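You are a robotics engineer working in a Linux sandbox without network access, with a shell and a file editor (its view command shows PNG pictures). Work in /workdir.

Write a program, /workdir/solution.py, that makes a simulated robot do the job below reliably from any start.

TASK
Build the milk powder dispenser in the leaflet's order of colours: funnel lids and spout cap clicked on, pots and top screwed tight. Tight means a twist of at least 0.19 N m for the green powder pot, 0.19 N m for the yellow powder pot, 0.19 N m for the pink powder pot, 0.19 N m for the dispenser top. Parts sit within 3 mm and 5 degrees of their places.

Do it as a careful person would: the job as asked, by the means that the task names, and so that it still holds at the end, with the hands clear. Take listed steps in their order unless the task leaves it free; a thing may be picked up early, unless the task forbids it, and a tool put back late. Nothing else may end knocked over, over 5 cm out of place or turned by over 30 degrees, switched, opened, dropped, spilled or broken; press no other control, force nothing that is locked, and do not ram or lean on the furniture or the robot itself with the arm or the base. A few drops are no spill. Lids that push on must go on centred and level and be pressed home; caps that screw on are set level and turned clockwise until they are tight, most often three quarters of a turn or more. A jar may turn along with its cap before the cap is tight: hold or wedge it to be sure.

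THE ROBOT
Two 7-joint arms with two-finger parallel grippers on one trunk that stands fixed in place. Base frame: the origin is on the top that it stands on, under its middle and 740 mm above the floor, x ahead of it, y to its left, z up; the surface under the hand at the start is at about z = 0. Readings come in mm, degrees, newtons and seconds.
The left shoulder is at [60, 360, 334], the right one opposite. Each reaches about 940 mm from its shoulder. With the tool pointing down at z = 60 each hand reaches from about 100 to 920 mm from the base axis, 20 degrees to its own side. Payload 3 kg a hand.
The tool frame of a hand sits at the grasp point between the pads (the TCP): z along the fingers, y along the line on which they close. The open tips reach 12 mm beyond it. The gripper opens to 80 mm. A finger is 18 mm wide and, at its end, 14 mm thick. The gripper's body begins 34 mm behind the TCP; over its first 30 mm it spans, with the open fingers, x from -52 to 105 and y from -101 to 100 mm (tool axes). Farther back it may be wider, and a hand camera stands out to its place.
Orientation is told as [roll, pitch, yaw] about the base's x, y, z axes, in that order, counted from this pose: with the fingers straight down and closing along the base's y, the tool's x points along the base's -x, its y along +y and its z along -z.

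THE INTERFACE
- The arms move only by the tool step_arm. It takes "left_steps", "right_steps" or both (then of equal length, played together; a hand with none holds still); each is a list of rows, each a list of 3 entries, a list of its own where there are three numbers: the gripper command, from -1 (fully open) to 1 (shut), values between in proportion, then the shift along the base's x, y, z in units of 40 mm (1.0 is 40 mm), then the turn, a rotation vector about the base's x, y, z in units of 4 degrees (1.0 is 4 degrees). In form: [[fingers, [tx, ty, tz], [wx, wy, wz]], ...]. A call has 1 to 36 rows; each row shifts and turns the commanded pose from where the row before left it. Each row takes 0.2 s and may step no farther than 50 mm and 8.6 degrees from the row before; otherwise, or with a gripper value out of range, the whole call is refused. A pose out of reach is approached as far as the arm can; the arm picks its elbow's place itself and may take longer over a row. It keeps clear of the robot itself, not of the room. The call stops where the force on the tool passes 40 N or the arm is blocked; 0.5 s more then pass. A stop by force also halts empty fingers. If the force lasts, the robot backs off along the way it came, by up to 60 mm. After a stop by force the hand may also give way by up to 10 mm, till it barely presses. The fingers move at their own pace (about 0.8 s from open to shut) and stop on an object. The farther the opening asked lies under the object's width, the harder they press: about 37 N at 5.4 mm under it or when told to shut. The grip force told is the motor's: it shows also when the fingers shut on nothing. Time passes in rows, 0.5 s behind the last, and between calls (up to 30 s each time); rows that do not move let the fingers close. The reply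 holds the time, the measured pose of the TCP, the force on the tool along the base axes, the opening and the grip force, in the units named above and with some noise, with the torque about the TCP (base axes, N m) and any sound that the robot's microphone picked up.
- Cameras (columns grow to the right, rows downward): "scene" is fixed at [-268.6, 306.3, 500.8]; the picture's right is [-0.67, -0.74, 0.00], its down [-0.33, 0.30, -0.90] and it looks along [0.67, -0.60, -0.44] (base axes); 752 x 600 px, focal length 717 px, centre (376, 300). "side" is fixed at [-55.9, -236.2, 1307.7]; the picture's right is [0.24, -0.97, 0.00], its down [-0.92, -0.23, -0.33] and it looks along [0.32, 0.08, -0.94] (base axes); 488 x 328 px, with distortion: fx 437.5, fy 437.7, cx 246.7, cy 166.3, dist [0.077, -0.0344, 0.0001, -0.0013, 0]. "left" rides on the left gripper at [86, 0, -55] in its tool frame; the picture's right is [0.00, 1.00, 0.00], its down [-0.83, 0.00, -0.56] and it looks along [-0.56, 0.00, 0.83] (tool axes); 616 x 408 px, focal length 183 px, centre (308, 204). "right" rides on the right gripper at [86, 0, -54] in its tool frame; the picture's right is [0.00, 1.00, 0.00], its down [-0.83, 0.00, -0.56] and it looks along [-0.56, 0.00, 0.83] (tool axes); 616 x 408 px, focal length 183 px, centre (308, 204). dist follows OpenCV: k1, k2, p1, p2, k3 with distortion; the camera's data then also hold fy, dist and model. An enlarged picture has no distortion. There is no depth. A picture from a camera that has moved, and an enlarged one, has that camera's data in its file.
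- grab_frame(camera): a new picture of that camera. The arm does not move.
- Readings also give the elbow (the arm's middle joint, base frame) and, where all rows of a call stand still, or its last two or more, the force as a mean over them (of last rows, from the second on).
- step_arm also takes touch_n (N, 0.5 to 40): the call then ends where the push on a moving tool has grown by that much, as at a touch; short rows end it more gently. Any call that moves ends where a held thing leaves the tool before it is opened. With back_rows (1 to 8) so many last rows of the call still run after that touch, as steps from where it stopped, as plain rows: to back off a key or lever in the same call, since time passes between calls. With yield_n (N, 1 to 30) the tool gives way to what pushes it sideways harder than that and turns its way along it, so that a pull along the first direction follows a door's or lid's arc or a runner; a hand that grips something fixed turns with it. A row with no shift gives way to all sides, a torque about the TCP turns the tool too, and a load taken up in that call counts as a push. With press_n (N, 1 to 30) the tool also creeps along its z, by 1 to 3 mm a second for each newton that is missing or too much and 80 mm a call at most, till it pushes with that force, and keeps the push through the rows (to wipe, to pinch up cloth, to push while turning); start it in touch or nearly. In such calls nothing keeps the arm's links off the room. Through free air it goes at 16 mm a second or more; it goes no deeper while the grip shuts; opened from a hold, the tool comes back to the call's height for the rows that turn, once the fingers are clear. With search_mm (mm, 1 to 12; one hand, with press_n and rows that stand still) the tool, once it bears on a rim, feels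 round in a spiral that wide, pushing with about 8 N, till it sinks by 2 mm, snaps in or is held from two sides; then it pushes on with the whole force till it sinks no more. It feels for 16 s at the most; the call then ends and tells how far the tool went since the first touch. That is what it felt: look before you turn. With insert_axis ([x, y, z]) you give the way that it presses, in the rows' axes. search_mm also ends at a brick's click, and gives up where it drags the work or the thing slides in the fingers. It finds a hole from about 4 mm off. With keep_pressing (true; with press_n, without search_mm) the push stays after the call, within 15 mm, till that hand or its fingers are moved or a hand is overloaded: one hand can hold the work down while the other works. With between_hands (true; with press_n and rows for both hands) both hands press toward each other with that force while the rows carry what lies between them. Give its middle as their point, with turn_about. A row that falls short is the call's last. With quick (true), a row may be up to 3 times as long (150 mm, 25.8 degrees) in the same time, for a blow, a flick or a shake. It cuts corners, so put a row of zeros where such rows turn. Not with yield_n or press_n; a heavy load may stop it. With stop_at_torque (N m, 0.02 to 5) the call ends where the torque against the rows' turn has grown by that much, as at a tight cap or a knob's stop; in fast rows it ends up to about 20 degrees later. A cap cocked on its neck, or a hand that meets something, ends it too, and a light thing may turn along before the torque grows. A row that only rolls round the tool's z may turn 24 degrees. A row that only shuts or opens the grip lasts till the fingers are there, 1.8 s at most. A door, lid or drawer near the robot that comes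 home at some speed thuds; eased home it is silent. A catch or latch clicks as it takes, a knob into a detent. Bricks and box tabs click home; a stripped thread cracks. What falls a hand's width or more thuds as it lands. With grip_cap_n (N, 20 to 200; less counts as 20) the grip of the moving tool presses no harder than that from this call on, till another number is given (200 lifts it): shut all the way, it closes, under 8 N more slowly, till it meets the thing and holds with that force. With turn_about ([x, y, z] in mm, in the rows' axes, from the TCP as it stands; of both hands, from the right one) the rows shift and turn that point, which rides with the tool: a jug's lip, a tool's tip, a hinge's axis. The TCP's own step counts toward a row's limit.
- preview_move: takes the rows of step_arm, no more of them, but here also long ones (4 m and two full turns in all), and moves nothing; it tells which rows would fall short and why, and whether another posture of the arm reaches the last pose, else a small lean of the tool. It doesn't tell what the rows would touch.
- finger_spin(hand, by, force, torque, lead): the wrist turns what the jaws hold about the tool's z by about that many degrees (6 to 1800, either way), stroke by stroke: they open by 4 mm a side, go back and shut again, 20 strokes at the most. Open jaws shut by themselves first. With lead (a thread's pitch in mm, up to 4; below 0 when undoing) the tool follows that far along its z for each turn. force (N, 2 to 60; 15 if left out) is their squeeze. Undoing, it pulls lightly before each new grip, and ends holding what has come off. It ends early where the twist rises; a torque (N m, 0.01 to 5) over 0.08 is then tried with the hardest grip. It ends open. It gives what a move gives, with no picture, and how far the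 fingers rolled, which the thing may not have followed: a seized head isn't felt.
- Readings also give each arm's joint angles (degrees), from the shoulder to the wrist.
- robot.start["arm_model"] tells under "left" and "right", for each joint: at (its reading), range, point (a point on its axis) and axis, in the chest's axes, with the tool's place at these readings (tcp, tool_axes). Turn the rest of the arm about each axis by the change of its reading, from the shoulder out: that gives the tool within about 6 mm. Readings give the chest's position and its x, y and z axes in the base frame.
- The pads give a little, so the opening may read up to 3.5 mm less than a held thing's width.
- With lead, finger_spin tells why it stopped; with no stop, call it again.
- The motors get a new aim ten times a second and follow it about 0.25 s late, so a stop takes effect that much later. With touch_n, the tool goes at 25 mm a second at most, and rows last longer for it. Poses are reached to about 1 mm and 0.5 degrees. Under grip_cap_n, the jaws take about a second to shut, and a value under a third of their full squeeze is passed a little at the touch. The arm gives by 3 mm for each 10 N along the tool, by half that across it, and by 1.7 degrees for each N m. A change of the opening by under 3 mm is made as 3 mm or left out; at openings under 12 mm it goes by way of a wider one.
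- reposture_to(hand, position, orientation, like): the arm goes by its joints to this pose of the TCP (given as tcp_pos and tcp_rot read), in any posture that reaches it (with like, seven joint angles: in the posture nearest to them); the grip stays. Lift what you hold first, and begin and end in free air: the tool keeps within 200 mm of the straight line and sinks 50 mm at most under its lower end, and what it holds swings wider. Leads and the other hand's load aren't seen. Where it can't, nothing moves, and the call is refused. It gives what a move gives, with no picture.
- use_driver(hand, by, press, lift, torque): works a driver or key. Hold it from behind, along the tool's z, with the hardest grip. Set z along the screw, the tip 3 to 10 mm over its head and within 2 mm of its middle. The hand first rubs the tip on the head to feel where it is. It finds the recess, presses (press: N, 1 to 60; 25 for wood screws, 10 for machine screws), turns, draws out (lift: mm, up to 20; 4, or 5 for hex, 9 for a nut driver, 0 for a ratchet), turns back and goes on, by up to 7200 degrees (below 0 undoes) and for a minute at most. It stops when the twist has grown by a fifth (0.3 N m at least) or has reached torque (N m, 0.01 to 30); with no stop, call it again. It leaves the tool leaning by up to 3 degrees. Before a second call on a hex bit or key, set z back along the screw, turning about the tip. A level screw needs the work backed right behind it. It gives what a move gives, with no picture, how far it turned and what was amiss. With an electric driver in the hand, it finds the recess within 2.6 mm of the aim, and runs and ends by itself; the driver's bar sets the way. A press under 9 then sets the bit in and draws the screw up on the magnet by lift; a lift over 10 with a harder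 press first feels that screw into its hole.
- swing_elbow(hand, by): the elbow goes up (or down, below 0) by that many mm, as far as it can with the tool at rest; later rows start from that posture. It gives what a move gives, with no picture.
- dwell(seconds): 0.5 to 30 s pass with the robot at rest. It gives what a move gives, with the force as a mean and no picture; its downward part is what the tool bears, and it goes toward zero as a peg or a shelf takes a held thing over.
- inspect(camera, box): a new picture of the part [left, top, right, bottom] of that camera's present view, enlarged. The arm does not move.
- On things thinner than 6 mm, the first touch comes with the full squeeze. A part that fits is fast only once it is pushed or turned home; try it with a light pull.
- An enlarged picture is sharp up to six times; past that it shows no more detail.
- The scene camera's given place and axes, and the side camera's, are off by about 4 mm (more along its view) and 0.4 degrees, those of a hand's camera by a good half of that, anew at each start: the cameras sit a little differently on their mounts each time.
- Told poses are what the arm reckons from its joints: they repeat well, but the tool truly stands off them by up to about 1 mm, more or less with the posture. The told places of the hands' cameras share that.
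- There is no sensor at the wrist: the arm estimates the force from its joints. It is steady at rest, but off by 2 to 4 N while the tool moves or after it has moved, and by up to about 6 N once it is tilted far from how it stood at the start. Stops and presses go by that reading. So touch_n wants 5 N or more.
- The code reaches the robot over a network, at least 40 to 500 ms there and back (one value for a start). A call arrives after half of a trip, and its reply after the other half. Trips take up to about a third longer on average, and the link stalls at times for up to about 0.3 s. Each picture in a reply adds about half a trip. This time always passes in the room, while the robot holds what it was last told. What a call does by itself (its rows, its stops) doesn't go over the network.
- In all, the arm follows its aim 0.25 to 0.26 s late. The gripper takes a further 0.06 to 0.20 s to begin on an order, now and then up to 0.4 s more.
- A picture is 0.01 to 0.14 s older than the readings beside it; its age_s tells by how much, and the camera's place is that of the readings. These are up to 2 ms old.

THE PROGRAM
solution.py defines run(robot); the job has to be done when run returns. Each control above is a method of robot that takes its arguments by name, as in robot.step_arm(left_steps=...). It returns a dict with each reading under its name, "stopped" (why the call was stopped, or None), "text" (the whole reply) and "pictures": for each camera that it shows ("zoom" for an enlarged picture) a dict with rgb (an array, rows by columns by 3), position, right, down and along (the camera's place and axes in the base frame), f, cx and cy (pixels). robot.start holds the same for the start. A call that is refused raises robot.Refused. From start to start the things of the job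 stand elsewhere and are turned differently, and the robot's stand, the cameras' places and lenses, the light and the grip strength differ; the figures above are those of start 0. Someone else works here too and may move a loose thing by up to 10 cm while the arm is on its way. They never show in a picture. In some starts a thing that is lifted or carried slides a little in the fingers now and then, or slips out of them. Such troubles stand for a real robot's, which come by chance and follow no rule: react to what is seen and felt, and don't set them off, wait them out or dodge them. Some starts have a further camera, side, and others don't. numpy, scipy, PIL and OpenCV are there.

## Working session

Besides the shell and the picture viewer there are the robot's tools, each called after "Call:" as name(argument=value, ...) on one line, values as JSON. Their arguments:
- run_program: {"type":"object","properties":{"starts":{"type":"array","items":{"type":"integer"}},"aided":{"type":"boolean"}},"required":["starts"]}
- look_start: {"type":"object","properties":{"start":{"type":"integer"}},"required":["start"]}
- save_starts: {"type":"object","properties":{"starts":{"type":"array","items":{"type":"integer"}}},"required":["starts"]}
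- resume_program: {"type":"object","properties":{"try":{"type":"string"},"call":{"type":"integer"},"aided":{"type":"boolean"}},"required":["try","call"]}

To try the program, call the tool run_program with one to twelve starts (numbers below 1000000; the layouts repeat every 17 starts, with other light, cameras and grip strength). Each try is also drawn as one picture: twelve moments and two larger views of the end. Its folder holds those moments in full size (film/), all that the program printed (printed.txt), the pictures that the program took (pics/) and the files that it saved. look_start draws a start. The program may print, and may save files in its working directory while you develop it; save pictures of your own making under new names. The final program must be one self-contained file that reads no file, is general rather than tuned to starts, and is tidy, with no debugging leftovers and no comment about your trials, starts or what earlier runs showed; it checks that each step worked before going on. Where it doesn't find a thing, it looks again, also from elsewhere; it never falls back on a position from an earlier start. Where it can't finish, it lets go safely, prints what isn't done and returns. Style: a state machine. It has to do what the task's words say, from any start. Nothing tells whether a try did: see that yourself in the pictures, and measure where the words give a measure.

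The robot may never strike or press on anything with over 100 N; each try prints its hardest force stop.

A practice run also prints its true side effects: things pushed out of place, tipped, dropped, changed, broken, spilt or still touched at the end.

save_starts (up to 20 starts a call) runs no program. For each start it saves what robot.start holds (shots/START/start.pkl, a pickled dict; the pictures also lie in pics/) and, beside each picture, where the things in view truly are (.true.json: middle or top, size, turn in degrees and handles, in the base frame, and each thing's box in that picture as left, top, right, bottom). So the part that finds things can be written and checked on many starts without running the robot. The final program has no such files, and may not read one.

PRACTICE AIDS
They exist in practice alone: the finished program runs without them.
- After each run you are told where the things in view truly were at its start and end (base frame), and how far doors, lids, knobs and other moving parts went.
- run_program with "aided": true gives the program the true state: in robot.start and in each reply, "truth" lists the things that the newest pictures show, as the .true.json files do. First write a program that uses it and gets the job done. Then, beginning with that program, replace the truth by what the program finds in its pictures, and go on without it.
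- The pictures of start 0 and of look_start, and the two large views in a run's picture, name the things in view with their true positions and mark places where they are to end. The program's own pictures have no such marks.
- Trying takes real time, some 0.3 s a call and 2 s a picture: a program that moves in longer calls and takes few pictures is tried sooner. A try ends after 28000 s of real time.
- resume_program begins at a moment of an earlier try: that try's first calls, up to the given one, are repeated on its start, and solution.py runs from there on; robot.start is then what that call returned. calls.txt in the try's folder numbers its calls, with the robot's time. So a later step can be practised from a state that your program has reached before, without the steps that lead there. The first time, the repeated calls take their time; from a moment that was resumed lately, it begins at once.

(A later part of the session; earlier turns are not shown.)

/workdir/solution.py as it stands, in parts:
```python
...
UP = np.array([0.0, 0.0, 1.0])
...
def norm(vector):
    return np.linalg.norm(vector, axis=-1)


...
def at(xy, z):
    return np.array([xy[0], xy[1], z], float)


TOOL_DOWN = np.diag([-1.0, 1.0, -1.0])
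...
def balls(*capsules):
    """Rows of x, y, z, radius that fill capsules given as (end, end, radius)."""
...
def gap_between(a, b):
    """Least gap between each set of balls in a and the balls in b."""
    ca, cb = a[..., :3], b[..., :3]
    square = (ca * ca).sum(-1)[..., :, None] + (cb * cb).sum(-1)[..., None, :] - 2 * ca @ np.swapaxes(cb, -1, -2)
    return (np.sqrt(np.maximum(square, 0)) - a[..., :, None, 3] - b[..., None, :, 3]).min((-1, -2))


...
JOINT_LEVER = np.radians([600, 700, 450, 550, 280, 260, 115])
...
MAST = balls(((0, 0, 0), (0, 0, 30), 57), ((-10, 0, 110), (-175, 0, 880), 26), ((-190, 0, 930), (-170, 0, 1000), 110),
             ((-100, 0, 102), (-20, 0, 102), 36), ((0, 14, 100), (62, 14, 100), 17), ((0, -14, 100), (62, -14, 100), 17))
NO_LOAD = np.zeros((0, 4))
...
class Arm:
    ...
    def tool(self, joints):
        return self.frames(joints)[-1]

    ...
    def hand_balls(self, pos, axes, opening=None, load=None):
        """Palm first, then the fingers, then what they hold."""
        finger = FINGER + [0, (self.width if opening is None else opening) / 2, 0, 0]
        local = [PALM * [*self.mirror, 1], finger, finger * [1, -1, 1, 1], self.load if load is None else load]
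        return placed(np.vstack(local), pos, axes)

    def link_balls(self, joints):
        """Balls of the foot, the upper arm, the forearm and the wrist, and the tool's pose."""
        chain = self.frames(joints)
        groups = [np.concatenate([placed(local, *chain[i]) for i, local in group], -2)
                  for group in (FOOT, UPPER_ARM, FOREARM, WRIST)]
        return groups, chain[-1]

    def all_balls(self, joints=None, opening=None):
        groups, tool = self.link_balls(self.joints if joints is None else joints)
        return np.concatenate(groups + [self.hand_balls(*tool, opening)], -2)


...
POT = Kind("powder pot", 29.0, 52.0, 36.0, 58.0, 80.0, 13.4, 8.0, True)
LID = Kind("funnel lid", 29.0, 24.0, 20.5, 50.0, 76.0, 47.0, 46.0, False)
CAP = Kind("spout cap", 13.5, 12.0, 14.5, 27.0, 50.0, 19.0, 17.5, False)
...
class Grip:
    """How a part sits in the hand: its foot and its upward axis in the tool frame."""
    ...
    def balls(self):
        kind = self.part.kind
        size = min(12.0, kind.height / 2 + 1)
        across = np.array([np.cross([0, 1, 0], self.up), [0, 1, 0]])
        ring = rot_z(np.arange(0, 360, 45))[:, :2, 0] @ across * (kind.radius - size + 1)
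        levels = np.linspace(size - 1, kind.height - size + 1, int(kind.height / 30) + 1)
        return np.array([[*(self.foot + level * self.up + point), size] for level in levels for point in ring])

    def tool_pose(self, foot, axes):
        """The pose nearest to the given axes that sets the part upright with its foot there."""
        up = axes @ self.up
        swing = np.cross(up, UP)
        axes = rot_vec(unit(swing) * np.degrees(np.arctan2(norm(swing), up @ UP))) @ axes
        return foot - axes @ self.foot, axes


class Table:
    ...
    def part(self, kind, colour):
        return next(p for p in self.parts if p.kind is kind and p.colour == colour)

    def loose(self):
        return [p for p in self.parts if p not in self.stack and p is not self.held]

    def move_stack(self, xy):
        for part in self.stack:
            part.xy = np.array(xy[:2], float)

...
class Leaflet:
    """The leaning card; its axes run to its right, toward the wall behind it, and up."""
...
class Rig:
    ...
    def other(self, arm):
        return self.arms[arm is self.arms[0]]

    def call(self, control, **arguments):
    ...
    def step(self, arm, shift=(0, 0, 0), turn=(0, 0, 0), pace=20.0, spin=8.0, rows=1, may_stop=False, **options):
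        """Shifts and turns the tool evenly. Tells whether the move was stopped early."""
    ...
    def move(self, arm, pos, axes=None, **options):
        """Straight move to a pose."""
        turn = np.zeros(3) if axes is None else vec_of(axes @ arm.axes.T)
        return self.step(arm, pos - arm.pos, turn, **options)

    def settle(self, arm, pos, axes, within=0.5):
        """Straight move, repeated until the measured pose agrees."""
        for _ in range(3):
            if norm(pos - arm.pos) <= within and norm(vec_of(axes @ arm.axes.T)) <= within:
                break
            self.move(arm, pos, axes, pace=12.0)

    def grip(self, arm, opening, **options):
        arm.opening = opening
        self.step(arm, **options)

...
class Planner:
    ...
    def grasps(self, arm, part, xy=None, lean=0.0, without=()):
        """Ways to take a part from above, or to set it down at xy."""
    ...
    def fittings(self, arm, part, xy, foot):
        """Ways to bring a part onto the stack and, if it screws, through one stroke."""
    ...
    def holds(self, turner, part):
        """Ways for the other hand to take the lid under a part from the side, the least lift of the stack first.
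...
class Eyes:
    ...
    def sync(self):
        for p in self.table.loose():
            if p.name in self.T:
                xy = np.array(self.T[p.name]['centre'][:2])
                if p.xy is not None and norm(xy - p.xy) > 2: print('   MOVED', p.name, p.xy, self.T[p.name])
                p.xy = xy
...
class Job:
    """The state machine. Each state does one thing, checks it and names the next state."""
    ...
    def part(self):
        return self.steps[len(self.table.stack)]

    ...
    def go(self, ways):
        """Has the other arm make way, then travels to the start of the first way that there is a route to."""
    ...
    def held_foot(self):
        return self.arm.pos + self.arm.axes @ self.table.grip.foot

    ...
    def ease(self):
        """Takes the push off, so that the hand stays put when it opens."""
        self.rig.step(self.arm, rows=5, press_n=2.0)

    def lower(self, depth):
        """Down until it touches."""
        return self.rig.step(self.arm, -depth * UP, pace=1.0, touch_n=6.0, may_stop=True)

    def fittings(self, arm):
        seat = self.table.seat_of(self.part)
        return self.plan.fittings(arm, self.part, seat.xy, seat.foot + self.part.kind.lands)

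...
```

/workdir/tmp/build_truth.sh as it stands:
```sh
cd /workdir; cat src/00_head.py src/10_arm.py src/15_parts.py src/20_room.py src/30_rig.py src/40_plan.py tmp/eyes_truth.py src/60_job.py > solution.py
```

Call:
run_program(starts=[0,1,5,12], aided=true)

```text
start 0: the program crashed; ended at 130 s after 81 calls; force stops 0; side effects: none; picture: runs/011_start0/film.png
truly, at the start (base frame, mm): blue powder pot middle [484.0, -239.0, 26.0], turned 4.0 degrees; blue funnel lid middle [213.0, 66.0, 12.0], turned -110.0 degrees; green powder pot middle [513.0, -356.0, 26.0], turned 35.0 degrees; green funnel lid middle [256.0, -172.0, 12.0], turned 108.0 degrees; yellow powder pot middle [170.0, -89.0, 26.0], turned -77.0 degrees; yellow funnel lid middle [423.0, -136.0, 12.0], turned 23.0 degrees; pink powder pot middle [336.0, -23.0, 26.0], turned -119.0 degrees; pink funnel lid middle [370.0, -408.0, 12.0], turned -148.0 degrees; spout cap middle [278.0, -360.0, 6.0], turned 124.0 degrees; dispenser top middle [312.0, -276.0, 14.0], turned 163.0 degrees; dispenser leaflet middle [505.0, 90.0, 133.0], turned -49.0 degrees
truly, at the end (base frame, mm): blue powder pot middle [483.0, -240.0, 26.0], turned -88.0 degrees; blue funnel lid middle [483.0, -240.0, 58.0], turned 59.0 degrees; green powder pot middle [483.0, -240.0, 80.0], turned -144.0 degrees; green funnel lid middle [256.0, -172.0, 12.0], turned 108.0 degrees; yellow powder pot middle [170.0, -89.0, 26.0], turned -77.0 degrees; yellow funnel lid middle [423.0, -136.0, 12.0], turned 23.0 degrees; pink powder pot middle [336.0, -23.0, 26.0], turned -119.0 degrees; pink funnel lid middle [370.0, -408.0, 12.0], turned -148.0 degrees; spout cap middle [278.0, -360.0, 6.0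], turned 124.0 degrees; dispenser top middle [312.0, -276.0, 14.0], turned 163.0 degrees; dispenser leaflet middle [505.0, 90.0, 133.0], turned -49.0 degrees
 zero since it is not possible to uniquely determine all angles.
  if self.rig.travel(self.plan.scene(holder, floor=TRAVEL_FLOOR), way.path[0]):
solution.py:560: UserWarning: Gimbal lock detected. Setting third angle to zero since it is not possible to uniquely determine all angles.
  self._reposture(arm, start, end)
solution.py:585: UserWarning: Gimbal lock detected. Setting third angle to zero since it is not possible to uniquely determine all angles.
  self._reposture(arm, middle, end, depth + 1)
tighten: reposture_to was refused: it found no way there; nothing moved
Traceback (most recent call last):
  File "solution.py", line 513, in call
    reply = getattr(self.robot, control)(**arguments)
Refused: it found no way there; nothing moved

The above exception was the direct cause of the following exception:

Traceback (most recent call last):
  File "solution.py", line 1110, in run
    Job(robot).run()
    ~~~~~~~~~~~~~~^^
  File "solution.py", line 885, in run
    state = state()
  File "solution.py", line 1071, in tighten
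    if self.rig.travel(self.plan.scene(holder, floor=TRAVEL_FLOOR), way.path[0]):
       ~~~~~~~~~~~~~~~^^^^^^^^^^^^^^^^^^^^^^^^^^^^^^^^^^^^^^^^^^^^^^^^^^^^^^^^^^
  File "solution.py", line 560, in travel
    self._reposture(arm, start, end)
    ~~~~~~~~~~~~~~~^^^^^^^^^^^^^^^^^
  File "solution.py", line 585, in _reposture
    self._reposture(arm, middle, end, depth + 1)
    ~~~~~~~~~~~~~~~^^^^^^^^^^^^^^^^^^^^^^^^^^^^^
  File "solution.py", line 585, in _reposture
    self._reposture(arm, middle, end, depth + 1)
    ~~~~~~~~~~~~~~~^^^^^^^^^^^^^^^^^^^^^^^^^^^^^
  File "solution.py", line 574, in _reposture
    reply = self.call("reposture_to", hand=arm.name, position=pos.tolist(),
  File "solution.py", line 797, in spy
    r = call(control, **k); self.note(r); self.calls += 1
  File "solution.py", line 515, in call
    raise Trouble(f"{control} was refused: {refusal}") from refusal
<run_path>.Trouble: reposture_to was refused: it found no way there; nothing moved

start 1: the program ran to its end; ended at 625 s after 435 calls; force stops 0; side effects: none; picture: runs/011_start1/film.png
truly, at the start (base frame, mm): blue powder pot middle [202.0, -92.0, 26.0], turned -131.0 degrees; blue funnel lid middle [310.0, -314.0, 12.0], turned 175.0 degrees; green powder pot middle [455.0, -479.0, 26.0], turned 62.0 degrees; green funnel lid middle [404.0, -169.0, 12.0], turned -51.0 degrees; yellow powder pot middle [58.0, 98.0, 26.0], turned -75.0 degrees; yellow funnel lid middle [176.0, -213.0, 12.0], turned 51.0 degrees; pink powder pot middle [517.0, -219.0, 26.0], turned 24.0 degrees; pink funnel lid middle [368.0, -408.0, 12.0], turned 152.0 degrees; spout cap middle [106.0, 38.0, 6.0], turned -113.0 degrees; dispenser top middle [247.0, 59.0, 14.0], turned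 28.0 degrees; dispenser leaflet middle [498.0, 93.0, 133.0], turned -58.0 degrees
truly, at the end (base frame, mm): blue powder pot middle [313.0, -77.0, 26.0], turned 8.0 degrees; blue funnel lid middle [313.0, -77.0, 58.0], turned -75.0 degrees; green powder pot middle [313.0, -77.0, 80.0], turned -176.0 degrees; green funnel lid middle [313.0, -77.0, 112.0], turned 49.0 degrees; yellow powder pot middle [313.0, -77.0, 134.0], turned 172.0 degrees; yellow funnel lid middle [313.0, -77.0, 166.0], turned 30.0 degrees; pink powder pot middle [313.0, -77.0, 189.0], turned -163.0 degrees; pink funnel lid middle [313.0, -77.0, 221.0], turned -105.0 degrees; dispenser top middle [313.0, -77.0, 231.0], turned 121.0 degrees; dispenser leaflet middle [498.0, 93.0, 133.0], turned -58.0 degrees
6.0 base [312.0, -78.0, 26.0] 150.0 0
yellow powder pot: right score 6 lean -0 spot None
yellow powder pot landed at 14.0
yellow powder pot stroke 0 sank 2.2 []
      rel 31.0 z 11.0 base [313.0, -77.0, 26.0] 148.0 0
yellow powder pot stroke 1 sank 5.7 []
      rel 207.0 z 9.0 base [313.0, -78.0, 26.0] 146.0 0
yellow powder pot stroke 2 sank 8.3 []
      rel 124.0 z 8.0 base [312.0, -78.0, 26.0] 85.0 0
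hold 45.0 47.0 1 [  79.    9.   -3.  165. -149.   85. -183.]
yellow powder pot twists [np.float64(0.75)] 57.0 [ 1.4 -0.7  2.2] [-2.3  0.2 -4.3] []
      rel 123.0 z 8.0 base [312.0, -78.0, 73.0] 84.0 0
yellow funnel lid: left score 19 lean -0 spot None
yellow funnel lid landed at 47.7
   call 231 step_arm ['heard: snap']
yellow funnel lid pressed to 46.3 ['heard: snap']
      rel 265.0 z 47.0 base [311.0, -76.0, 26.0] 82.0 0
pink powder pot: right score 21 lean -0 spot None
pink powder pot landed at 13.5
pink powder pot stroke 0 sank 2.2 []
      rel 72.0 z 11.0 base [311.0, -75.0, 26.0] 82.0 0
pink powder pot stroke 1 sank 6.5 []
      rel 248.0 z 9.0 base [310.0, -75.0, 26.0] 82.0 0
pink powder pot stroke 2 sank 9.5 []
      rel 173.0 z 9.0 base [312.0, -74.0, 26.0] 43.0 0
hold 45.0 0.0 5 [  81.    9.   -5.  166. -149.   85. -182.]
pink powder pot twists [np.float64(0.22), np.float64(0.22), np.float64(0.74)] 56.6 [-0.7 -1.5  2.5] [-0.6  0.  -2.3] []
      rel 167.0 z 8.0 base [311.0, -75.0, 26.0] 42.0 0
pink funnel lid: right score 14 lean -0 spot None
pink funnel lid landed at 48.2
   call 330 step_arm ['heard: snap']
pink funnel lid pressed to 46.8 ['heard: snap']
      rel 85.0 z 46.0 base [311.0, -76.0, 26.0] 40.0 0
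spout cap: right score 1 lean 30 spot [ 400. -180.]
spout cap: right score 21 lean -0 spot None
spout cap landed at 19.5
   call 375 step_arm ['heard: snap']
spout cap pressed to 18.1 ['heard: snap']
      rel 191.0 z 17.0 base [311.0, -76.0, 26.0] 40.0 0
dispenser top: right score 21 lean -0 spot None
dispenser top landed at 13.7
dispenser top stroke 0 sank 2.4 []
      rel 133.0 z 11.0 base [311.0, -76.0, 26.0] 39.0 0
dispenser top stroke 1 sank 6.2 []
      rel 309.0 z 9.0 base [311.0, -75.0, 26.0] 38.0 0
dispenser top stroke 2 sank 9.4 []
      rel 233.0 z 8.0 base [314.0, -76.0, 26.0] 10.0 0
hold 180.0 0.0 0 [  64.    6.  -28.  161.  125.   84. -167.]
dispenser top twists [np.float64(0.33), np.float64(0.33), np.float64(0.32), np.float64(0.49)] 57.0 [3.1 0.8 2.9] [-4.2 -0.9 -2.1] []
      rel 226.0 z 8.0 base [313.0, -77.0, 26.0] 9.0 0

start 5: the program crashed; ended at 214 s after 124 calls; force stops 0; side effects: none; picture: runs/011_start5/film.png
truly, at the start (base frame, mm): blue powder pot middle [283.0, -322.0, 26.0], turned 49.0 degrees; blue funnel lid middle [167.0, -243.0, 12.0], turned 141.0 degrees; green powder pot middle [627.0, -363.0, 26.0], turned -107.0 degrees; green funnel lid middle [419.0, -248.0, 12.0], turned 138.0 degrees; yellow powder pot middle [142.0, 113.0, 26.0], turned -106.0 degrees; yellow funnel lid middle [169.0, -23.0, 12.0], turned 89.0 degrees; pink powder pot middle [401.0, -87.0, 26.0], turned -154.0 degrees; pink funnel lid middle [580.0, -263.0, 12.0], turned -61.0 degrees; spout cap middle [273.0, -108.0, 6.0], turned -106.0 degrees; dispenser top middle [321.0, -209.0, 14.0], turned -58.0 degrees; dispenser leaflet middle [493.0, 57.0, 133.0], turned -42.0 degrees
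truly, at the end (base frame, mm): blue powder pot middle [258.0, 2.0, 26.0], turned -20.0 degrees; blue funnel lid middle [258.0, 2.0, 58.0], turned 12.0 degrees; green powder pot middle [258.0, 2.0, 80.0], turned -137.0 degrees; green funnel lid middle [419.0, -248.0, 12.0], turned 138.0 degrees; yellow powder pot middle [142.0, 113.0, 26.0], turned -106.0 degrees; yellow funnel lid middle [169.0, -23.0, 12.0], turned 89.0 degrees; pink powder pot middle [401.0, -87.0, 26.0], turned -154.0 degrees; pink funnel lid middle [580.0, -263.0, 12.0], turned -61.0 degrees; spout cap middle [273.0, -108.0, 6.0], turned -106.0 degrees; dispenser top middle [321.0, -209.0, 14.0], turned -58.0 degrees; dispenser leaflet middle [493.0, 57.0, 133.0], turned -42.0 degrees
 47.1
   call 70 step_arm ['heard: snap']
blue funnel lid pressed to 42.5 ['heard: snap']
      rel 45.0 z 46.0 base [259.0, 2.0, 26.0] 79.0 0
green powder pot: right score 20 lean -0 spot None
green powder pot landed at 13.5
green powder pot stroke 0 sank 2.4 []
      rel 112.0 z 11.0 base [259.0, 3.0, 26.0] 75.0 0
green powder pot stroke 1 sank 5.4 []
      rel 291.0 z 9.0 base [259.0, 2.0, 26.0] 72.0 0
green powder pot stroke 2 sank 6.6 []
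      rel 212.0 z 8.0 base [258.0, 2.0, 26.0] -20.0 0
tighten: reposture_to was refused: it found no way there; nothing moved
Traceback (most recent call last):
  File "solution.py", line 513, in call
    reply = getattr(self.robot, control)(**arguments)
Refused: it found no way there; nothing moved

The above exception was the direct cause of the following exception:

Traceback (most recent call last):
  File "solution.py", line 1110, in run
    Job(robot).run()
    ~~~~~~~~~~~~~~^^
  File "solution.py", line 885, in run
    state = state()
  File "solution.py", line 1071, in tighten
    if self.rig.travel(self.plan.scene(holder, floor=TRAVEL_FLOOR), way.path[0]):
       ~~~~~~~~~~~~~~~^^^^^^^^^^^^^^^^^^^^^^^^^^^^^^^^^^^^^^^^^^^^^^^^^^^^^^^^^^
  File "solution.py", line 560, in travel
    self._reposture(arm, start, end)
    ~~~~~~~~~~~~~~~^^^^^^^^^^^^^^^^^
  File "solution.py", line 584, in _reposture
    self._reposture(arm, start, middle, depth + 1)
    ~~~~~~~~~~~~~~~^^^^^^^^^^^^^^^^^^^^^^^^^^^^^^^
  File "solution.py", line 585, in _reposture
    self._reposture(arm, middle, end, depth + 1)
    ~~~~~~~~~~~~~~~^^^^^^^^^^^^^^^^^^^^^^^^^^^^^
  File "solution.py", line 574, in _reposture
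    reply = self.call("reposture_to", hand=arm.name, position=pos.tolist(),
  File "solution.py", line 797, in spy
    r = call(control, **k); self.note(r); self.calls += 1
  File "solution.py", line 515, in call
    raise Trouble(f"{control} was refused: {refusal}") from refusal
<run_path>.Trouble: reposture_to was refused: it found no way there; nothing moved

start 12: the program crashed; ended at 188 s after 117 calls; force stops 0; side effects: none; picture: runs/011_start12/film.png
truly, at the start (base frame, mm): blue powder pot middle [379.0, -277.0, 26.0], turned 164.0 degrees; blue funnel lid middle [104.0, 182.0, 12.0], turned 131.0 degrees; green powder pot middle [644.0, -265.0, 26.0], turned -38.0 degrees; green funnel lid middle [567.0, -384.0, 12.0], turned -62.0 degrees; yellow powder pot middle [207.0, 149.0, 26.0], turned 132.0 degrees; yellow funnel lid middle [229.0, -29.0, 12.0], turned -79.0 degrees; pink powder pot middle [237.0, -263.0, 26.0], turned -174.0 degrees; pink funnel lid middle [482.0, -213.0, 12.0], turned 122.0 degrees; spout cap middle [72.0, -227.0, 6.0], turned -153.0 degrees; dispenser top middle [392.0, -156.0, 14.0], turned 103.0 degrees; dispenser leaflet middle [516.0, 114.0, 133.0], turned -47.0 degrees
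truly, at the end (base frame, mm): blue powder pot middle [359.0, -39.0, 26.0], turned 60.0 degrees; blue funnel lid middle [359.0, -39.0, 58.0], turned -14.0 degrees; green powder pot middle [359.0, -39.0, 80.0], turned -172.0 degrees; green funnel lid middle [567.0, -384.0, 12.0], turned -62.0 degrees; yellow powder pot middle [207.0, 149.0, 26.0], turned 132.0 degrees; yellow funnel lid middle [229.0, -29.0, 12.0], turned -79.0 degrees; pink powder pot middle [237.0, -263.0, 26.0], turned -174.0 degrees; pink funnel lid middle [482.0, -213.0, 12.0], turned 122.0 degrees; spout cap middle [72.0, -227.0, 6.0], turned -153.0 degrees; dispenser top middle [392.0, -156.0, 14.0], turned 103.0 degrees; dispenser leaflet middle [516.0, 114.0, 133.0], turned -47.0 degrees
name': 'green powder pot', 'centre': [616.0, -218.0, 26.0], 'size': [58.0, 58.0, 52.0], 'yaw': -38.0, 'tilt': 0, 'foot_top_z': [0.0, 52.0]}
green powder pot: right score 24 lean -0 spot None
green powder pot landed at 13.0
green powder pot stroke 0 sank 1.4 []
      rel 102.0 z 11.0 base [360.0, -39.0, 27.0] 159.0 0
green powder pot stroke 1 sank 2.7 []
      rel 288.0 z 9.0 base [361.0, -41.0, 26.0] 148.0 0
green powder pot stroke 2 sank 3.9 []
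      rel 202.0 z 8.0 base [359.0, -39.0, 26.0] 60.0 0
tighten: reposture_to was refused: it found no way there; nothing moved
Traceback (most recent call last):
  File "solution.py", line 513, in call
    reply = getattr(self.robot, control)(**arguments)
Refused: it found no way there; nothing moved

The above exception was the direct cause of the following exception:

Traceback (most recent call last):
  File "solution.py", line 1110, in run
    Job(robot).run()
    ~~~~~~~~~~~~~~^^
  File "solution.py", line 885, in run
    state = state()
  File "solution.py", line 1071, in tighten
    if self.rig.travel(self.plan.scene(holder, floor=TRAVEL_FLOOR), way.path[0]):
       ~~~~~~~~~~~~~~~^^^^^^^^^^^^^^^^^^^^^^^^^^^^^^^^^^^^^^^^^^^^^^^^^^^^^^^^^^
  File "solution.py", line 560, in travel
    self._reposture(arm, start, end)
    ~~~~~~~~~~~~~~~^^^^^^^^^^^^^^^^^
  File "solution.py", line 585, in _reposture
    self._reposture(arm, middle, end, depth + 1)
    ~~~~~~~~~~~~~~~^^^^^^^^^^^^^^^^^^^^^^^^^^^^^
  File "solution.py", line 585, in _reposture
    self._reposture(arm, middle, end, depth + 1)
    ~~~~~~~~~~~~~~~^^^^^^^^^^^^^^^^^^^^^^^^^^^^^
  File "solution.py", line 574, in _reposture
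    reply = self.call("reposture_to", hand=arm.name, position=pos.tolist(),
  File "solution.py", line 797, in spy
    r = call(control, **k); self.note(r); self.calls += 1
  File "solution.py", line 515, in call
    raise Trouble(f"{control} was refused: {refusal}") from refusal
<run_path>.Trouble: reposture_to was refused: it found no way there; nothing moved
```

```bash
cd /workdir/runs; for d in 011*; do echo $d; ls -l --time-style=full-iso $d/shot_001.pkl $(ls $d/shot_*.pkl | tail -1) $d/calls.txt $d/film.png | awk '{print $7,$9}'; ls $d/pics/*.png | wc -l; done; grep -v '^ \{2,4\}[^ cMS]' 011_start1/printed.txt | head -40 | cut -c1-220; head -30 011_start12/printed.txt | cut -c1-250; head -22 011_start5/printed.txt | cut -c1-250
```

```text
011_start0
00:00:00.000000000 011_start0/calls.txt
00:00:00.000000000 011_start0/film.png
23:15:20.148347574 011_start0/shot_001.pkl
23:18:19.759010158 011_start0/shot_018.pkl
26
011_start1
00:00:00.000000000 011_start1/calls.txt
00:00:00.000000000 011_start1/film.png
23:15:17.694512910 011_start1/shot_001.pkl
23:48:13.853618042 011_start1/shot_078.pkl
103
011_start12
00:00:00.000000000 011_start12/calls.txt
00:00:00.000000000 011_start12/film.png
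23:15:20.179014092 011_start12/shot_001.pkl
23:20:14.029812937 011_start12/shot_025.pkl
33
011_start5
00:00:00.000000000 011_start5/calls.txt
00:00:00.000000000 011_start5/film.png
23:15:18.253619267 011_start5/shot_001.pkl
23:21:29.037358517 011_start5/shot_028.pkl
36
blue powder pot: left score 20 lean -0 spot [320. -80.]
blue funnel lid: left score 18 lean -0 spot None
   SLID blue funnel lid [ 0.4  1.4 -2. ] 4 48.6
   SLID blue funnel lid [ 0.5  1.2 -0.2] 4 48.6
blue funnel lid landed at 48.4
   call 47 step_arm ['heard: snap']
blue funnel lid pressed to 47.5 ['heard: snap']
      rel 352.0 z 45.0 base [323.0, -79.0, 31.0] -115.0 12
   STACK MOVED [319.1537384  -80.48341135] [313. -78.]
green powder pot: right score 19 lean -0 spot None
green powder pot landed at 13.0
green powder pot stroke 0 sank 1.9 []
      rel 166.0 z 11.0 base [312.0, -77.0, 26.0] -116.0 0
green powder pot stroke 1 sank 5.5 []
      rel 344.0 z 9.0 base [313.0, -77.0, 26.0] -118.0 0
green powder pot stroke 2 sank 8.4 []
      rel 265.0 z 8.0 base [312.0, -77.0, 26.0] 152.0 0
hold 180.0 101.0 4 [  78.    9.   -3.  166. -149.   85. -183.]
green powder pot twists [np.float64(0.17), np.float64(0.17), np.float64(0.5)] 56.6 [-1.6 -0.5  3.2] [ 1.8  0.2 -2.9] []
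      rel 259.0 z 8.0 base [312.0, -77.0, 127.0] 150.0 0
green funnel lid: right score 22 lean -0 spot None
green funnel lid landed at 47.4
   call 140 step_arm ['heard: snap']
green funnel lid pressed to 46.2 ['heard: snap']
      rel 288.0 z 46.0 base [312.0, -78.0, 26.0] 150.0 0
yellow powder pot: right score 6 lean -0 spot None
yellow powder pot landed at 14.0
yellow powder pot stroke 0 sank 2.2 []
      rel 31.0 z 11.0 base [313.0, -77.0, 26.0] 148.0 0
yellow powder pot stroke 1 sank 5.7 []
      rel 207.0 z 9.0 base [313.0, -78.0, 26.0] 146.0 0
yellow powder pot stroke 2 sank 8.3 []
      rel 124.0 z 8.0 base [312.0, -78.0, 26.0] 85.0 0
hold 45.0 47.0 1 [  79.    9.   -3.  165. -149.   85. -183.]
yellow powder pot twists [np.float64(0.75)] 57.0 [ 1.4 -0.7  2.2] [-2.3  0.2 -4.3] []
      rel 123.0 z 8.0 base [312.0, -78.0, 73.0] 84.0 0
yellow funnel lid: left score 19 lean -0 spot None
yellow funnel lid landed at 47.7
   call 231 step_arm ['heard: snap']
yellow funnel lid pressed to 46.3 ['heard: snap']
blue powder pot: left score 16 lean -0 spot [360. -40.]
blue funnel lid: right score 18 lean -0 spot None
blue funnel lid landed at 47.1
   call 61 step_arm ['heard: snap']
blue funnel lid pressed to 46.5 ['heard: snap']
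      rel 296.0 z 46.0 base [360.0, -41.0, 26.0] 165.0 0
green powder pot: right score 21 lean -0 spot None
   MOVED green powder pot [ 644. -265.] {'name': 'green powder pot', 'centre': [616.0, -218.0, 26.0], 'size': [58.0, 58.0, 52.0], 'yaw': -38.0, 'tilt': 0, 'foot_top_z': [0.0, 52.0]}
green powder pot: right score 24 lean -0 spot None
green powder pot landed at 13.0
green powder pot stroke 0 sank 1.4 []
      rel 102.0 z 11.0 base [360.0, -39.0, 27.0] 159.0 0
green powder pot stroke 1 sank 2.7 []
      rel 288.0 z 9.0 base [361.0, -41.0, 26.0] 148.0 0
green powder pot stroke 2 sank 3.9 []
      rel 202.0 z 8.0 base [359.0, -39.0, 26.0] 60.0 0
tighten: reposture_to was refused: it found no way there; nothing moved
Traceback (most recent call last):
  File "solution.py", line 513, in call
    reply = getattr(self.robot, control)(**arguments)
Refused: it found no way there; nothing moved

The above exception was the direct cause of the following exception:

Traceback (most recent call last):
blue powder pot: left score 14 lean -0 spot [260.   0.]
blue funnel lid: left score 21 lean 15 spot [ 440. -160.]
blue funnel lid: left score 12 lean -0 spot None
   SLID blue funnel lid [-0.1  0.4  3. ] 0 45.2
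blue funnel lid landed at 47.1
   call 70 step_arm ['heard: snap']
blue funnel lid pressed to 42.5 ['heard: snap']
      rel 45.0 z 46.0 base [259.0, 2.0, 26.0] 79.0 0
green powder pot: right score 20 lean -0 spot None
green powder pot landed at 13.5
green powder pot stroke 0 sank 2.4 []
      rel 112.0 z 11.0 base [259.0, 3.0, 26.0] 75.0 0
green powder pot stroke 1 sank 5.4 []
      rel 291.0 z 9.0 base [259.0, 2.0, 26.0] 72.0 0
green powder pot stroke 2 sank 6.6 []
      rel 212.0 z 8.0 base [258.0, 2.0, 26.0] -20.0 0
tighten: reposture_to was refused: it found no way there; nothing moved
Traceback (most recent call last):
  File "solution.py", line 513, in call
    reply = getattr(self.robot, control)(**arguments)
```

```bash
cd /workdir/runs; tail -14 011_start0/calls.txt | cut -c1-330; echo; tail -8 011_start5/calls.txt | cut -c1-330; echo;  tail -8 011_start12/calls.txt | cut -c1-330
```

```text
65 102.2 s step_arm
66 102.5 s grab_frame
67 104.0 s step_arm
68 106.8 s step_arm
69 108.8 s step_arm
70 114.3 s step_arm
71 116.0 s step_arm
72 116.3 s grab_frame
73 117.8 s step_arm
74 119.6 s step_arm
75 123.8 s reposture_to
76 126.7 s reposture_to
77 128.2 s reposture_to
78 129.6 s reposture_to

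115 199.2 s step_arm
116 199.5 s grab_frame
117 201.1 s step_arm
118 202.3 s step_arm
119 204.9 s step_arm
120 209.3 s reposture_to
121 212.1 s reposture_to
122 213.9 s reposture_to

107 171.8 s step_arm
108 173.0 s step_arm
109 175.0 s step_arm
110 179.4 s reposture_to
111 182.3 s reposture_to
112 184.1 s reposture_to
113 185.9 s reposture_to
114 187.4 s reposture_to
```

```bash
cd /workdir && cat > tmp/shots.py <<'E'
import pickle,glob,sys,cv2,numpy as np
def load(run):
    out=[]
    for f in sorted(glob.glob(f'/workdir/runs/{run}/shot_*.pkl')):
        d=pickle.load(open(f,'rb')); d['cam']['rgb']=cv2.imdecode(d['cam']['rgb'],1); d['n']=int(f[-7:-4]); d['run']=run; out.append(d)
    return out
def sheet(items,cols,w,out='/workdir/tmp/m.png'):
    ims=[]
    for im,t in items:
        im=cv2.resize(im,(w,int(w*408/616)),interpolation=cv2.INTER_AREA)[...,::-1].copy(); cv2.putText(im,t,(3,14),0,.45,(0,0,255),1); ims.append(im)
    while len(ims)%cols: ims.append(ims[0]*0)
    cv2.imwrite(out,np.vstack([np.hstack(ims[i:i+cols]) for i in range(0,len(ims),cols)]))
if __name__=='__main__':
    cols,w=int(sys.argv[1]),int(sys.argv[2]); items=[]
    for a in sys.argv[3:]:
        run,ns=a.split(':'); S=load(run)
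        if ns=='?': print(run,' '.join(f"{d['n']}{d['tag'][:2]}" for d in S)); continue
        for x in ns.split(','):
            lo,hi=(x.split('-')*2)[:2]
            items+=[(d['cam']['rgb'],f"{run[4:]} {d['n']} {d['tag']} {d['part']} {d['arm']}") for d in S if int(lo)<=d['n']<=int(hi)]
    if items: sheet(items,cols,w)
E
python3 tmp/shots.py 3 500 011_start1:? 011_start5:? 011_start1:11-17 011_start5:18-22
```

```text
011_start1 1su 2su 3su 4su 5su 6ho 7lo 8op 9ha 10ha 11ho 12lo 13op 14ha 15ha 16st 17st 18ho 19lo 20op 21ha 22ha 23st 24st 25ho 26lo 27op 28ha 29ha 30st 31st 32ho 33lo 34op 35ha 36ha 37st 38st 39ho 40lo 41op 42ha 43ha 44st 45st 46ho 47lo 48op 49ha 50ha 51st 52st 53ho 54lo 55op 56ha 57ha 58st 59st 60ho 61lo 62op 63ha 64ha 65ho 66lo 67op 68ha 69ha 70st 71st 72ho 73lo 74op 75ha 76ha 77st 78st
011_start5 1su 2su 3su 4su 5su 6ho 7lo 8op 9ha 10ha 11ho 12lo 13op 14ha 15ha 16ho 17lo 18op 19ha 20ha 21st 22st 23ho 24lo 25op 26ha 27ha 28st
```

View /workdir/tmp/m.png

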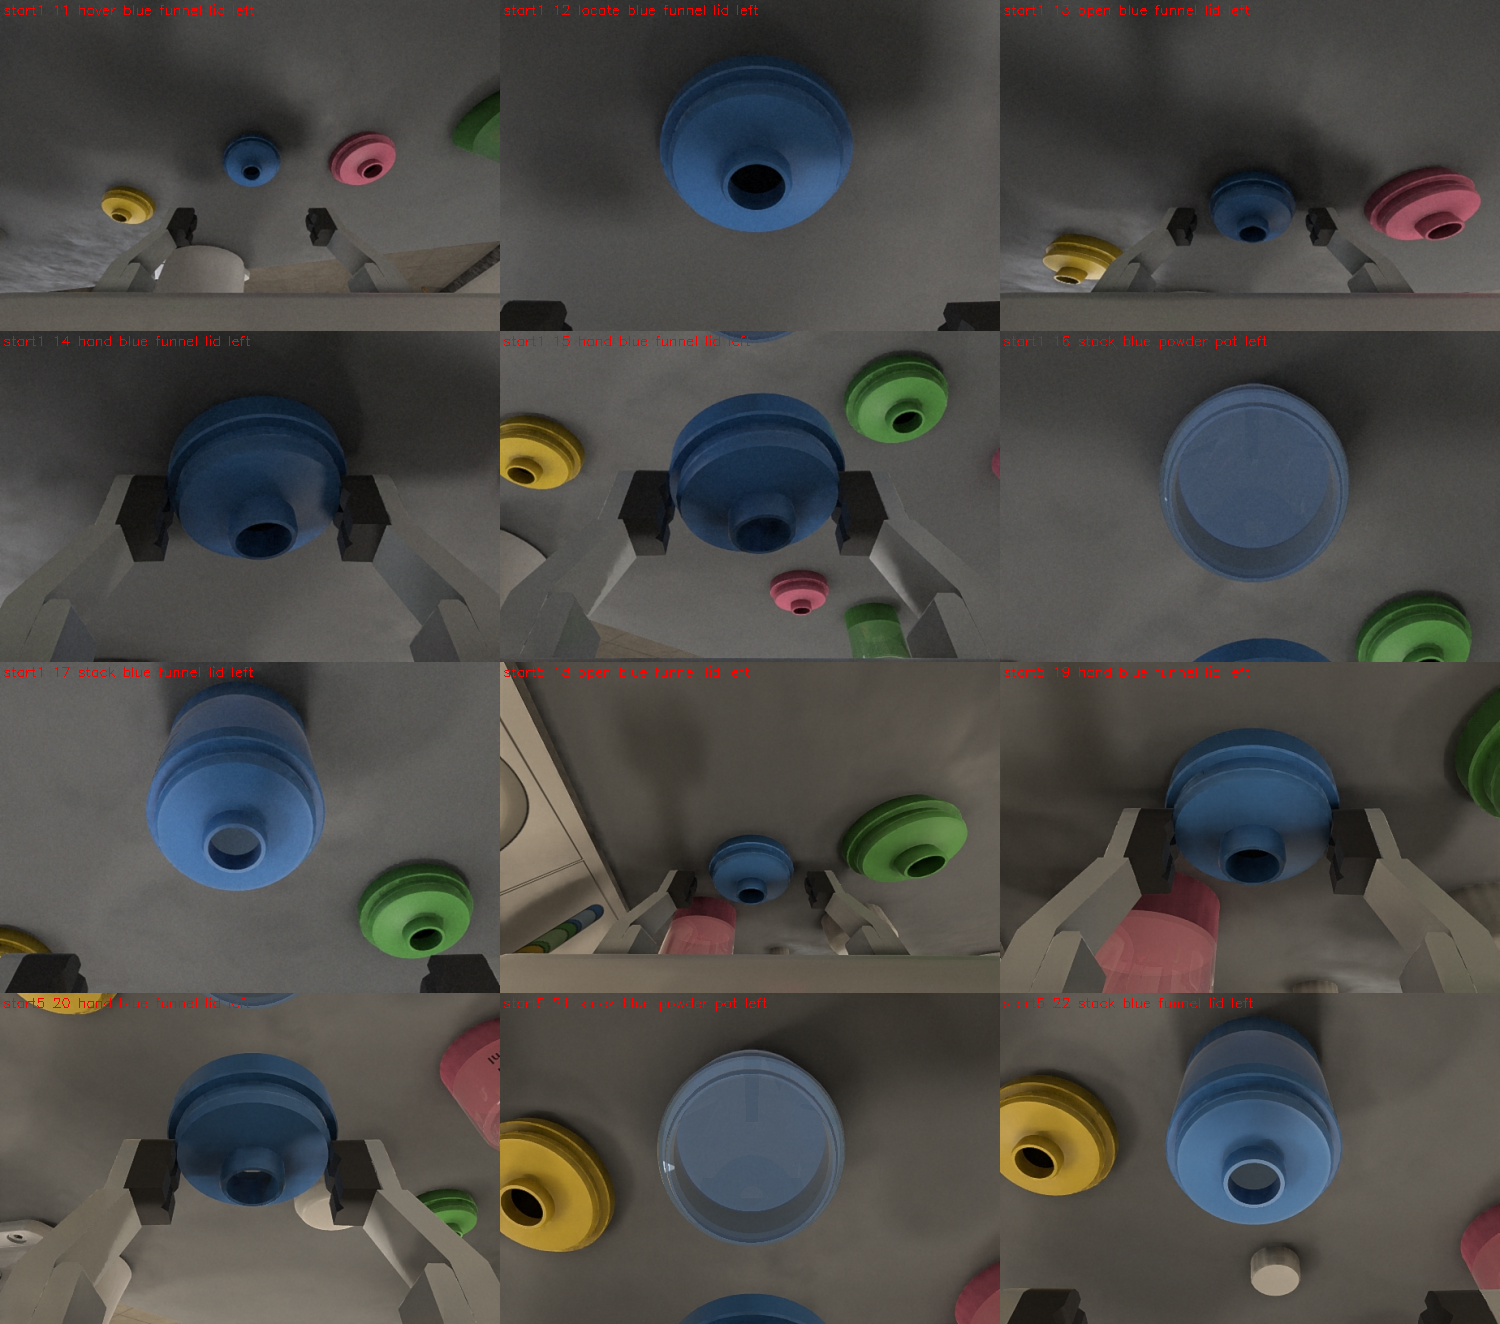

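```bash
cd /workdir && cat > tmp/e8.py <<'E'

def run(robot):
    import warnings; warnings.simplefilter('ignore'); np.set_printoptions(precision=0,suppress=True,linewidth=200)
    j=Job(robot); rig,table,plan=j.rig,j.table,j.plan
    for c in ('scene','side','left','right'):
        try: rig.call('grab_frame',camera=c)
        except Trouble: pass
    T=j.eyes.T; L=T['dispenser leaflet']; table.leaflet=Leaflet(np.array(L['centre'][:2]),L['yaw']); j.eyes.sync()
    table.stack=[table.part(POT,'blue'),table.part(LID,'blue'),table.part(POT,'green')]
    for p,f in zip(table.stack,(0,46,54)): p.foot=f
    turner=min(rig.arms,key=lambda a:norm(a.pos[:2]-table.stack[0].xy)); holder=rig.other(turner); table.move_stack(turner.pos)
    def parts(J):
        (foot,upper,fore,wrist),tool=holder.link_balls(J); hand=holder.hand_balls(*tool); o=turner.all_balls()
        links=np.concatenate([upper,fore,wrist]); 
        return dict(hh=round(float(gap_between(hand,o))),lo=round(float(gap_between(links,o))),hm=round(float(gap_between(hand,MAST))),lm=round(float(gap_between(links,MAST))),ht=round(float(gap_between(np.concatenate([wrist,hand]),np.concatenate([foot,upper])))),hf=round(float(gap_between(hand,fore))),low=round(float((hand[:,2]-hand[:,3]).min())))
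    print('now',holder.name,holder.joints,holder.pos,parts(holder.joints),'turner',turner.pos,turner.joints)
    ways=[w for r,l,w in islice(plan.holds(turner,table.stack[-1]),12)]
    way=min(ways,key=lambda w:np.abs(w.path[0]-holder.joints)@JOINT_LEVER)
    print('goal',way.path[0],holder.tool(way.path[0])[0],parts(way.path[0]))
    for J in np.linspace(holder.joints,way.path[0],13)[1:]:
        pos,axes=holder.tool(J); ang=Rotation.from_matrix(axes@TOOL_DOWN).as_euler('xyz',degrees=True)
        try: r=rig.call('reposture_to',hand=holder.name,position=pos.tolist(),orientation=ang.tolist(),like=J.tolist()); res='ok %s'%(holder.joints-J)
        except Trouble as e: res='REFUSED'
        print(J,pos,parts(J),res)
    pos,axes=holder.tool(way.path[0])
    try: rig.move(holder,pos,axes,pace=8.); print('stepped',holder.pos-pos,holder.joints,parts(holder.joints))
    except Trouble as e: print(e,holder.pos-pos)
E
sh tmp/build_truth.sh; cat tmp/e8.py >> solution.py
```

```text
(no output)
```

Call:
resume_program(try="011_start0", call=78, aided=true)

```text
start 0: the program ran to its end; ended at 139 s after 17 calls; force stops 0; side effects: none; picture: runs/012_start0/film.png
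truly, at the start (base frame, mm): blue powder pot middle [484.0, -239.0, 26.0], turned 4.0 degrees; blue funnel lid middle [213.0, 66.0, 12.0], turned -110.0 degrees; green powder pot middle [513.0, -356.0, 26.0], turned 35.0 degrees; green funnel lid middle [256.0, -172.0, 12.0], turned 108.0 degrees; yellow powder pot middle [170.0, -89.0, 26.0], turned -77.0 degrees; yellow funnel lid middle [423.0, -136.0, 12.0], turned 23.0 degrees; pink powder pot middle [336.0, -23.0, 26.0], turned -119.0 degrees; pink funnel lid middle [370.0, -408.0, 12.0], turned -148.0 degrees; spout cap middle [278.0, -360.0, 6.0], turned 124.0 degrees; dispenser top middle [312.0, -276.0, 14.0], turned 163.0 degrees; dispenser leaflet middle [505.0, 90.0, 133.0], turned -49.0 degrees
truly, at the end (base frame, mm): blue powder pot middle [483.0, -240.0, 26.0], turned -88.0 degrees; blue funnel lid middle [483.0, -240.0, 58.0], turned 59.0 degrees; green powder pot middle [483.0, -240.0, 80.0], turned -144.0 degrees; green funnel lid middle [256.0, -172.0, 12.0], turned 108.0 degrees; yellow powder pot middle [170.0, -89.0, 26.0], turned -77.0 degrees; yellow funnel lid middle [423.0, -136.0, 12.0], turned 23.0 degrees; pink powder pot middle [336.0, -23.0, 26.0], turned -119.0 degrees; pink funnel lid middle [370.0, -408.0, 12.0], turned -148.0 degrees; spout cap middle [278.0, -360.0, 6.0], turned 124.0 degrees; dispenser top middle [312.0, -276.0, 14.0], turned 163.0 degrees; dispenser leaflet middle [505.0, 90.0, 133.0], turned -49.0 degrees
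now left [  29.   28.   14.  122.  140.   64. -168.] [ 490. -165.  215.] {'hh': 6, 'lo': 77, 'hm': 306, 'lm': 224, 'ht': 287, 'hf': 98, 'low': 99} turner [ 484. -239.   90.] [ 36.  12. -18. 149.  11.  20.  58.]
goal [  29.   32.   17.  122.  144.   63. -172.] [ 467. -176.  172.] {'hh': -7, 'lo': 50, 'hm': 275, 'lm': 224, 'ht': 287, 'hf': 95, 'low': 59}
[  29.   28.   14.  122.  140.   64. -169.] [ 489. -165.  211.] {'hh': 4, 'lo': 75, 'hm': 304, 'lm': 224, 'ht': 287, 'hf': 98, 'low': 96} ok [ 0.  0. -0. -0. -0.  0.  0.]
[  29.   28.   14.  122.  141.   64. -169.] [ 487. -166.  207.] {'hh': 3, 'lo': 72, 'hm': 301, 'lm': 224, 'ht': 287, 'hf': 98, 'low': 92} ok [ 0. -0. -0. -0.  0. -0.  0.]
[  29.   29.   15.  122.  141.   64. -169.] [ 485. -167.  204.] {'hh': 1, 'lo': 69, 'hm': 298, 'lm': 224, 'ht': 287, 'hf': 97, 'low': 89} ok [ 0.  0. -1.  0.  0.  0. -0.]
[  29.   29.   15.  122.  141.   63. -170.] [ 483. -168.  200.] {'hh': -2, 'lo': 67, 'hm': 296, 'lm': 224, 'ht': 287, 'hf': 97, 'low': 85} REFUSED
[  29.   30.   15.  122.  142.   63. -170.] [ 481. -169.  197.] {'hh': -5, 'lo': 64, 'hm': 293, 'lm': 224, 'ht': 287, 'hf': 97, 'low': 82} REFUSED
[  29.   30.   15.  122.  142.   63. -170.] [ 479. -170.  193.] {'hh': -6, 'lo': 62, 'hm': 291, 'lm': 224, 'ht': 287, 'hf': 97, 'low': 79} REFUSED
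[  29.   30.   16.  122.  142.   63. -170.] [ 477. -171.  189.] {'hh': -7, 'lo': 59, 'hm': 288, 'lm': 224, 'ht': 287, 'hf': 96, 'low': 75} REFUSED
[  29.   31.   16.  122.  143.   63. -171.] [ 475. -172.  186.] {'hh': -7, 'lo': 57, 'hm': 285, 'lm': 224, 'ht': 287, 'hf': 96, 'low': 72} REFUSED
[  29.   31.   16.  122.  143.   63. -171.] [ 473. -173.  182.] {'hh': -6, 'lo': 55, 'hm': 283, 'lm': 224, 'ht': 287, 'hf': 96, 'low': 69} REFUSED
[  29.   31.   16.  122.  144.   63. -171.] [ 471. -174.  179.] {'hh': -5, 'lo': 53, 'hm': 280, 'lm': 224, 'ht': 287, 'hf': 96, 'low': 66} REFUSED
[  29.   32.   16.  122.  144.   63. -172.] [ 469. -175.  175.] {'hh': -6, 'lo': 51, 'hm': 278, 'lm': 224, 'ht': 287, 'hf': 95, 'low': 62} REFUSED
[  29.   32.   17.  122.  144.   63. -172.] [ 467. -176.  172.] {'hh': -8, 'lo': 50, 'hm': 275, 'lm': 224, 'ht': 287, 'hf': 95, 'low': 59} REFUSED
stepped [2. 1. 4.] [  31.   31.   15.  122.  144.   63. -170.] {'hh': -6, 'lo': 55, 'hm': 279, 'lm': 225, 'ht': 287, 'hf': 97, 'low': 63}
```

```bash
cd /workdir && cat > tmp/e9.py <<'E'

def run(robot):
    import warnings; warnings.simplefilter('ignore'); np.set_printoptions(precision=1,suppress=True,linewidth=200)
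    j=Job(robot); rig,table,plan=j.rig,j.table,j.plan
    T=j.eyes.T; L=T['dispenser leaflet']; table.leaflet=Leaflet(np.array(L['centre'][:2]),L['yaw']); j.eyes.sync()
    layout={(505,90):0,(496,60):13,(560,71):8,(592,16):2}[tuple(int(x) for x in L['centre'][:2])]
    arm=rig.arms[0]; j.arm=arm
    def look(): rig.call('grab_frame',camera=arm.name); j.eyes.sync()
    def state(tag,part):
        rig.call('grab_frame',camera=arm.name); t=T[part.name]
        print(tag,'w',arm.width,'foot in tool',(np.array(t['centre'])-arm.pos)@arm.axes+[0,0,part.kind.height/2],'tilt',t['tilt'],'F',arm.force,rig.sounds); rig.sounds.clear()
    def take(part,level,opening,off=(0,0,0)):
        look(); rig.grip(arm,opening)
        if norm(arm.pos[:2]-part.xy)>12: j.go(plan.grasps(arm,part)); look()
        axes=j.way.axes; pos=at(part.xy,level)+axes@off
        rig.move(arm,pos+35*UP,axes); rig.move(arm,pos,axes,pace=6.); rig.settle(arm,pos,axes); rig.grip(arm,0.)
        table.grip=Grip(part,(at(part.xy,0)-arm.pos)@axes*[1,0,1],UP@axes); arm.load=table.grip.balls()
    def drop(opening):
        rig.grip(arm,opening); arm.load,table.grip=NO_LOAD,None; rig.step(arm,60*UP)
    def near(kind): return min((p for p in table.loose() if p.kind is kind),key=lambda p:norm(p.xy-[400,-220]))
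    def over(seat,lands):
        part=table.held; j.go(plan.fittings(arm,part,seat.xy,seat.foot+lands)); look(); seat.xy=np.array(T[seat.name]['centre'][:2])
    def trial(seat,lands,off,force,turn=0):
        part=table.held; rig.call('grab_frame',camera=arm.name); seat.xy=np.array(T[seat.name]['centre'][:2])
        pos,axes=table.grip.tool_pose(at(seat.xy,seat.foot+lands),j.way.axes); pos=pos+axes@[*off,0]
        rig.move(arm,pos+25*UP,axes); rig.settle(arm,pos+9*UP,axes); j.lower(14.)
        z=j.held_foot()[2]-seat.foot
        rig.step(arm,turn=turn*UP,rows=8,press_n=force,may_stop=True); z2=j.held_foot()[2]-seat.foot; j.ease(); rig.call('grab_frame',camera=arm.name)
        a,b=T[part.name],T[seat.name]
        print('TRIAL',part.name,off,force,'landed %.1f pressed %.1f'%(z,z2),'rel',np.subtract(a['centre'],b['centre'])@axes,'seat moved',np.array(b['centre'][:2])-seat.xy,'tilts',a['tilt'],b['tilt'],rig.sounds); rig.sounds.clear()
    if layout==13:
        lid=near(LID)
        for level,opening in ((14.5,76),(30.5,44),(21.5,76),(16.,76),(31.5,44)):
            for off in ((0,0,0),(2,3,0)):
                take(lid,level,opening,off); state(f'level {level} {off} shut',lid)
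                rig.step(arm,60*UP); rig.step(arm,[60,0,0],pace=45.); rig.step(arm,[-60,0,0],pace=45.); state('   carried',lid)
                rig.step(arm,-55*UP); j.lower(9.); rig.step(arm,rows=8,press_n=30.); j.ease(); state('   pressed',lid); drop(opening)
        return
    pot,lid=near(POT),near(LID); table.stack=[pot]
    level,opening={0:(14.5,76),8:(30.5,44),2:(30.5,44)}[layout]
    take(lid,level,opening); state('lid',lid); rig.step(arm,60*UP); over(pot,47.)
    if layout!=2:
        for off in ((1.5,0),(0,2.5),(-3.5,0),(0,-5)):
            trial(pot,47.,off,12.); rig.step(arm,25*UP)
    trial(pot,47.,(2,1.5) if layout!=2 else (0,0),30.); state('snapped',lid); drop(opening); state('free',lid)
    if layout==0: return
    lid.foot=46.; table.stack.append(lid); table.move_stack(T[lid.name]['centre'])
    if layout==2:
        p2=near(POT); take(p2,36.,80.); rig.step(arm,60*UP); over(lid,13.4)
        for off in ((1.5,0),(0,2.5),(-3.5,0),(0,-5)):
            trial(lid,13.4,off,12.); rig.step(arm,25*UP)
        trial(lid,13.4,(2,1.5),12.,-180.); drop(80.); state('free',p2)
    else:
        cap=table.part(CAP,'white'); take(cap,14.5,50.); state('cap',cap); rig.step(arm,60*UP); over(lid,19.)
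        for off in ((1.5,0),(0,2.5),(-3.5,0)):
            trial(lid,19.,off,5.); rig.step(arm,25*UP)
        trial(lid,19.,(1.5,1),25.); drop(50.); state('free',cap)
E
sh tmp/build_truth.sh; cat tmp/e9.py >> solution.py
```

```text
(no output)
```

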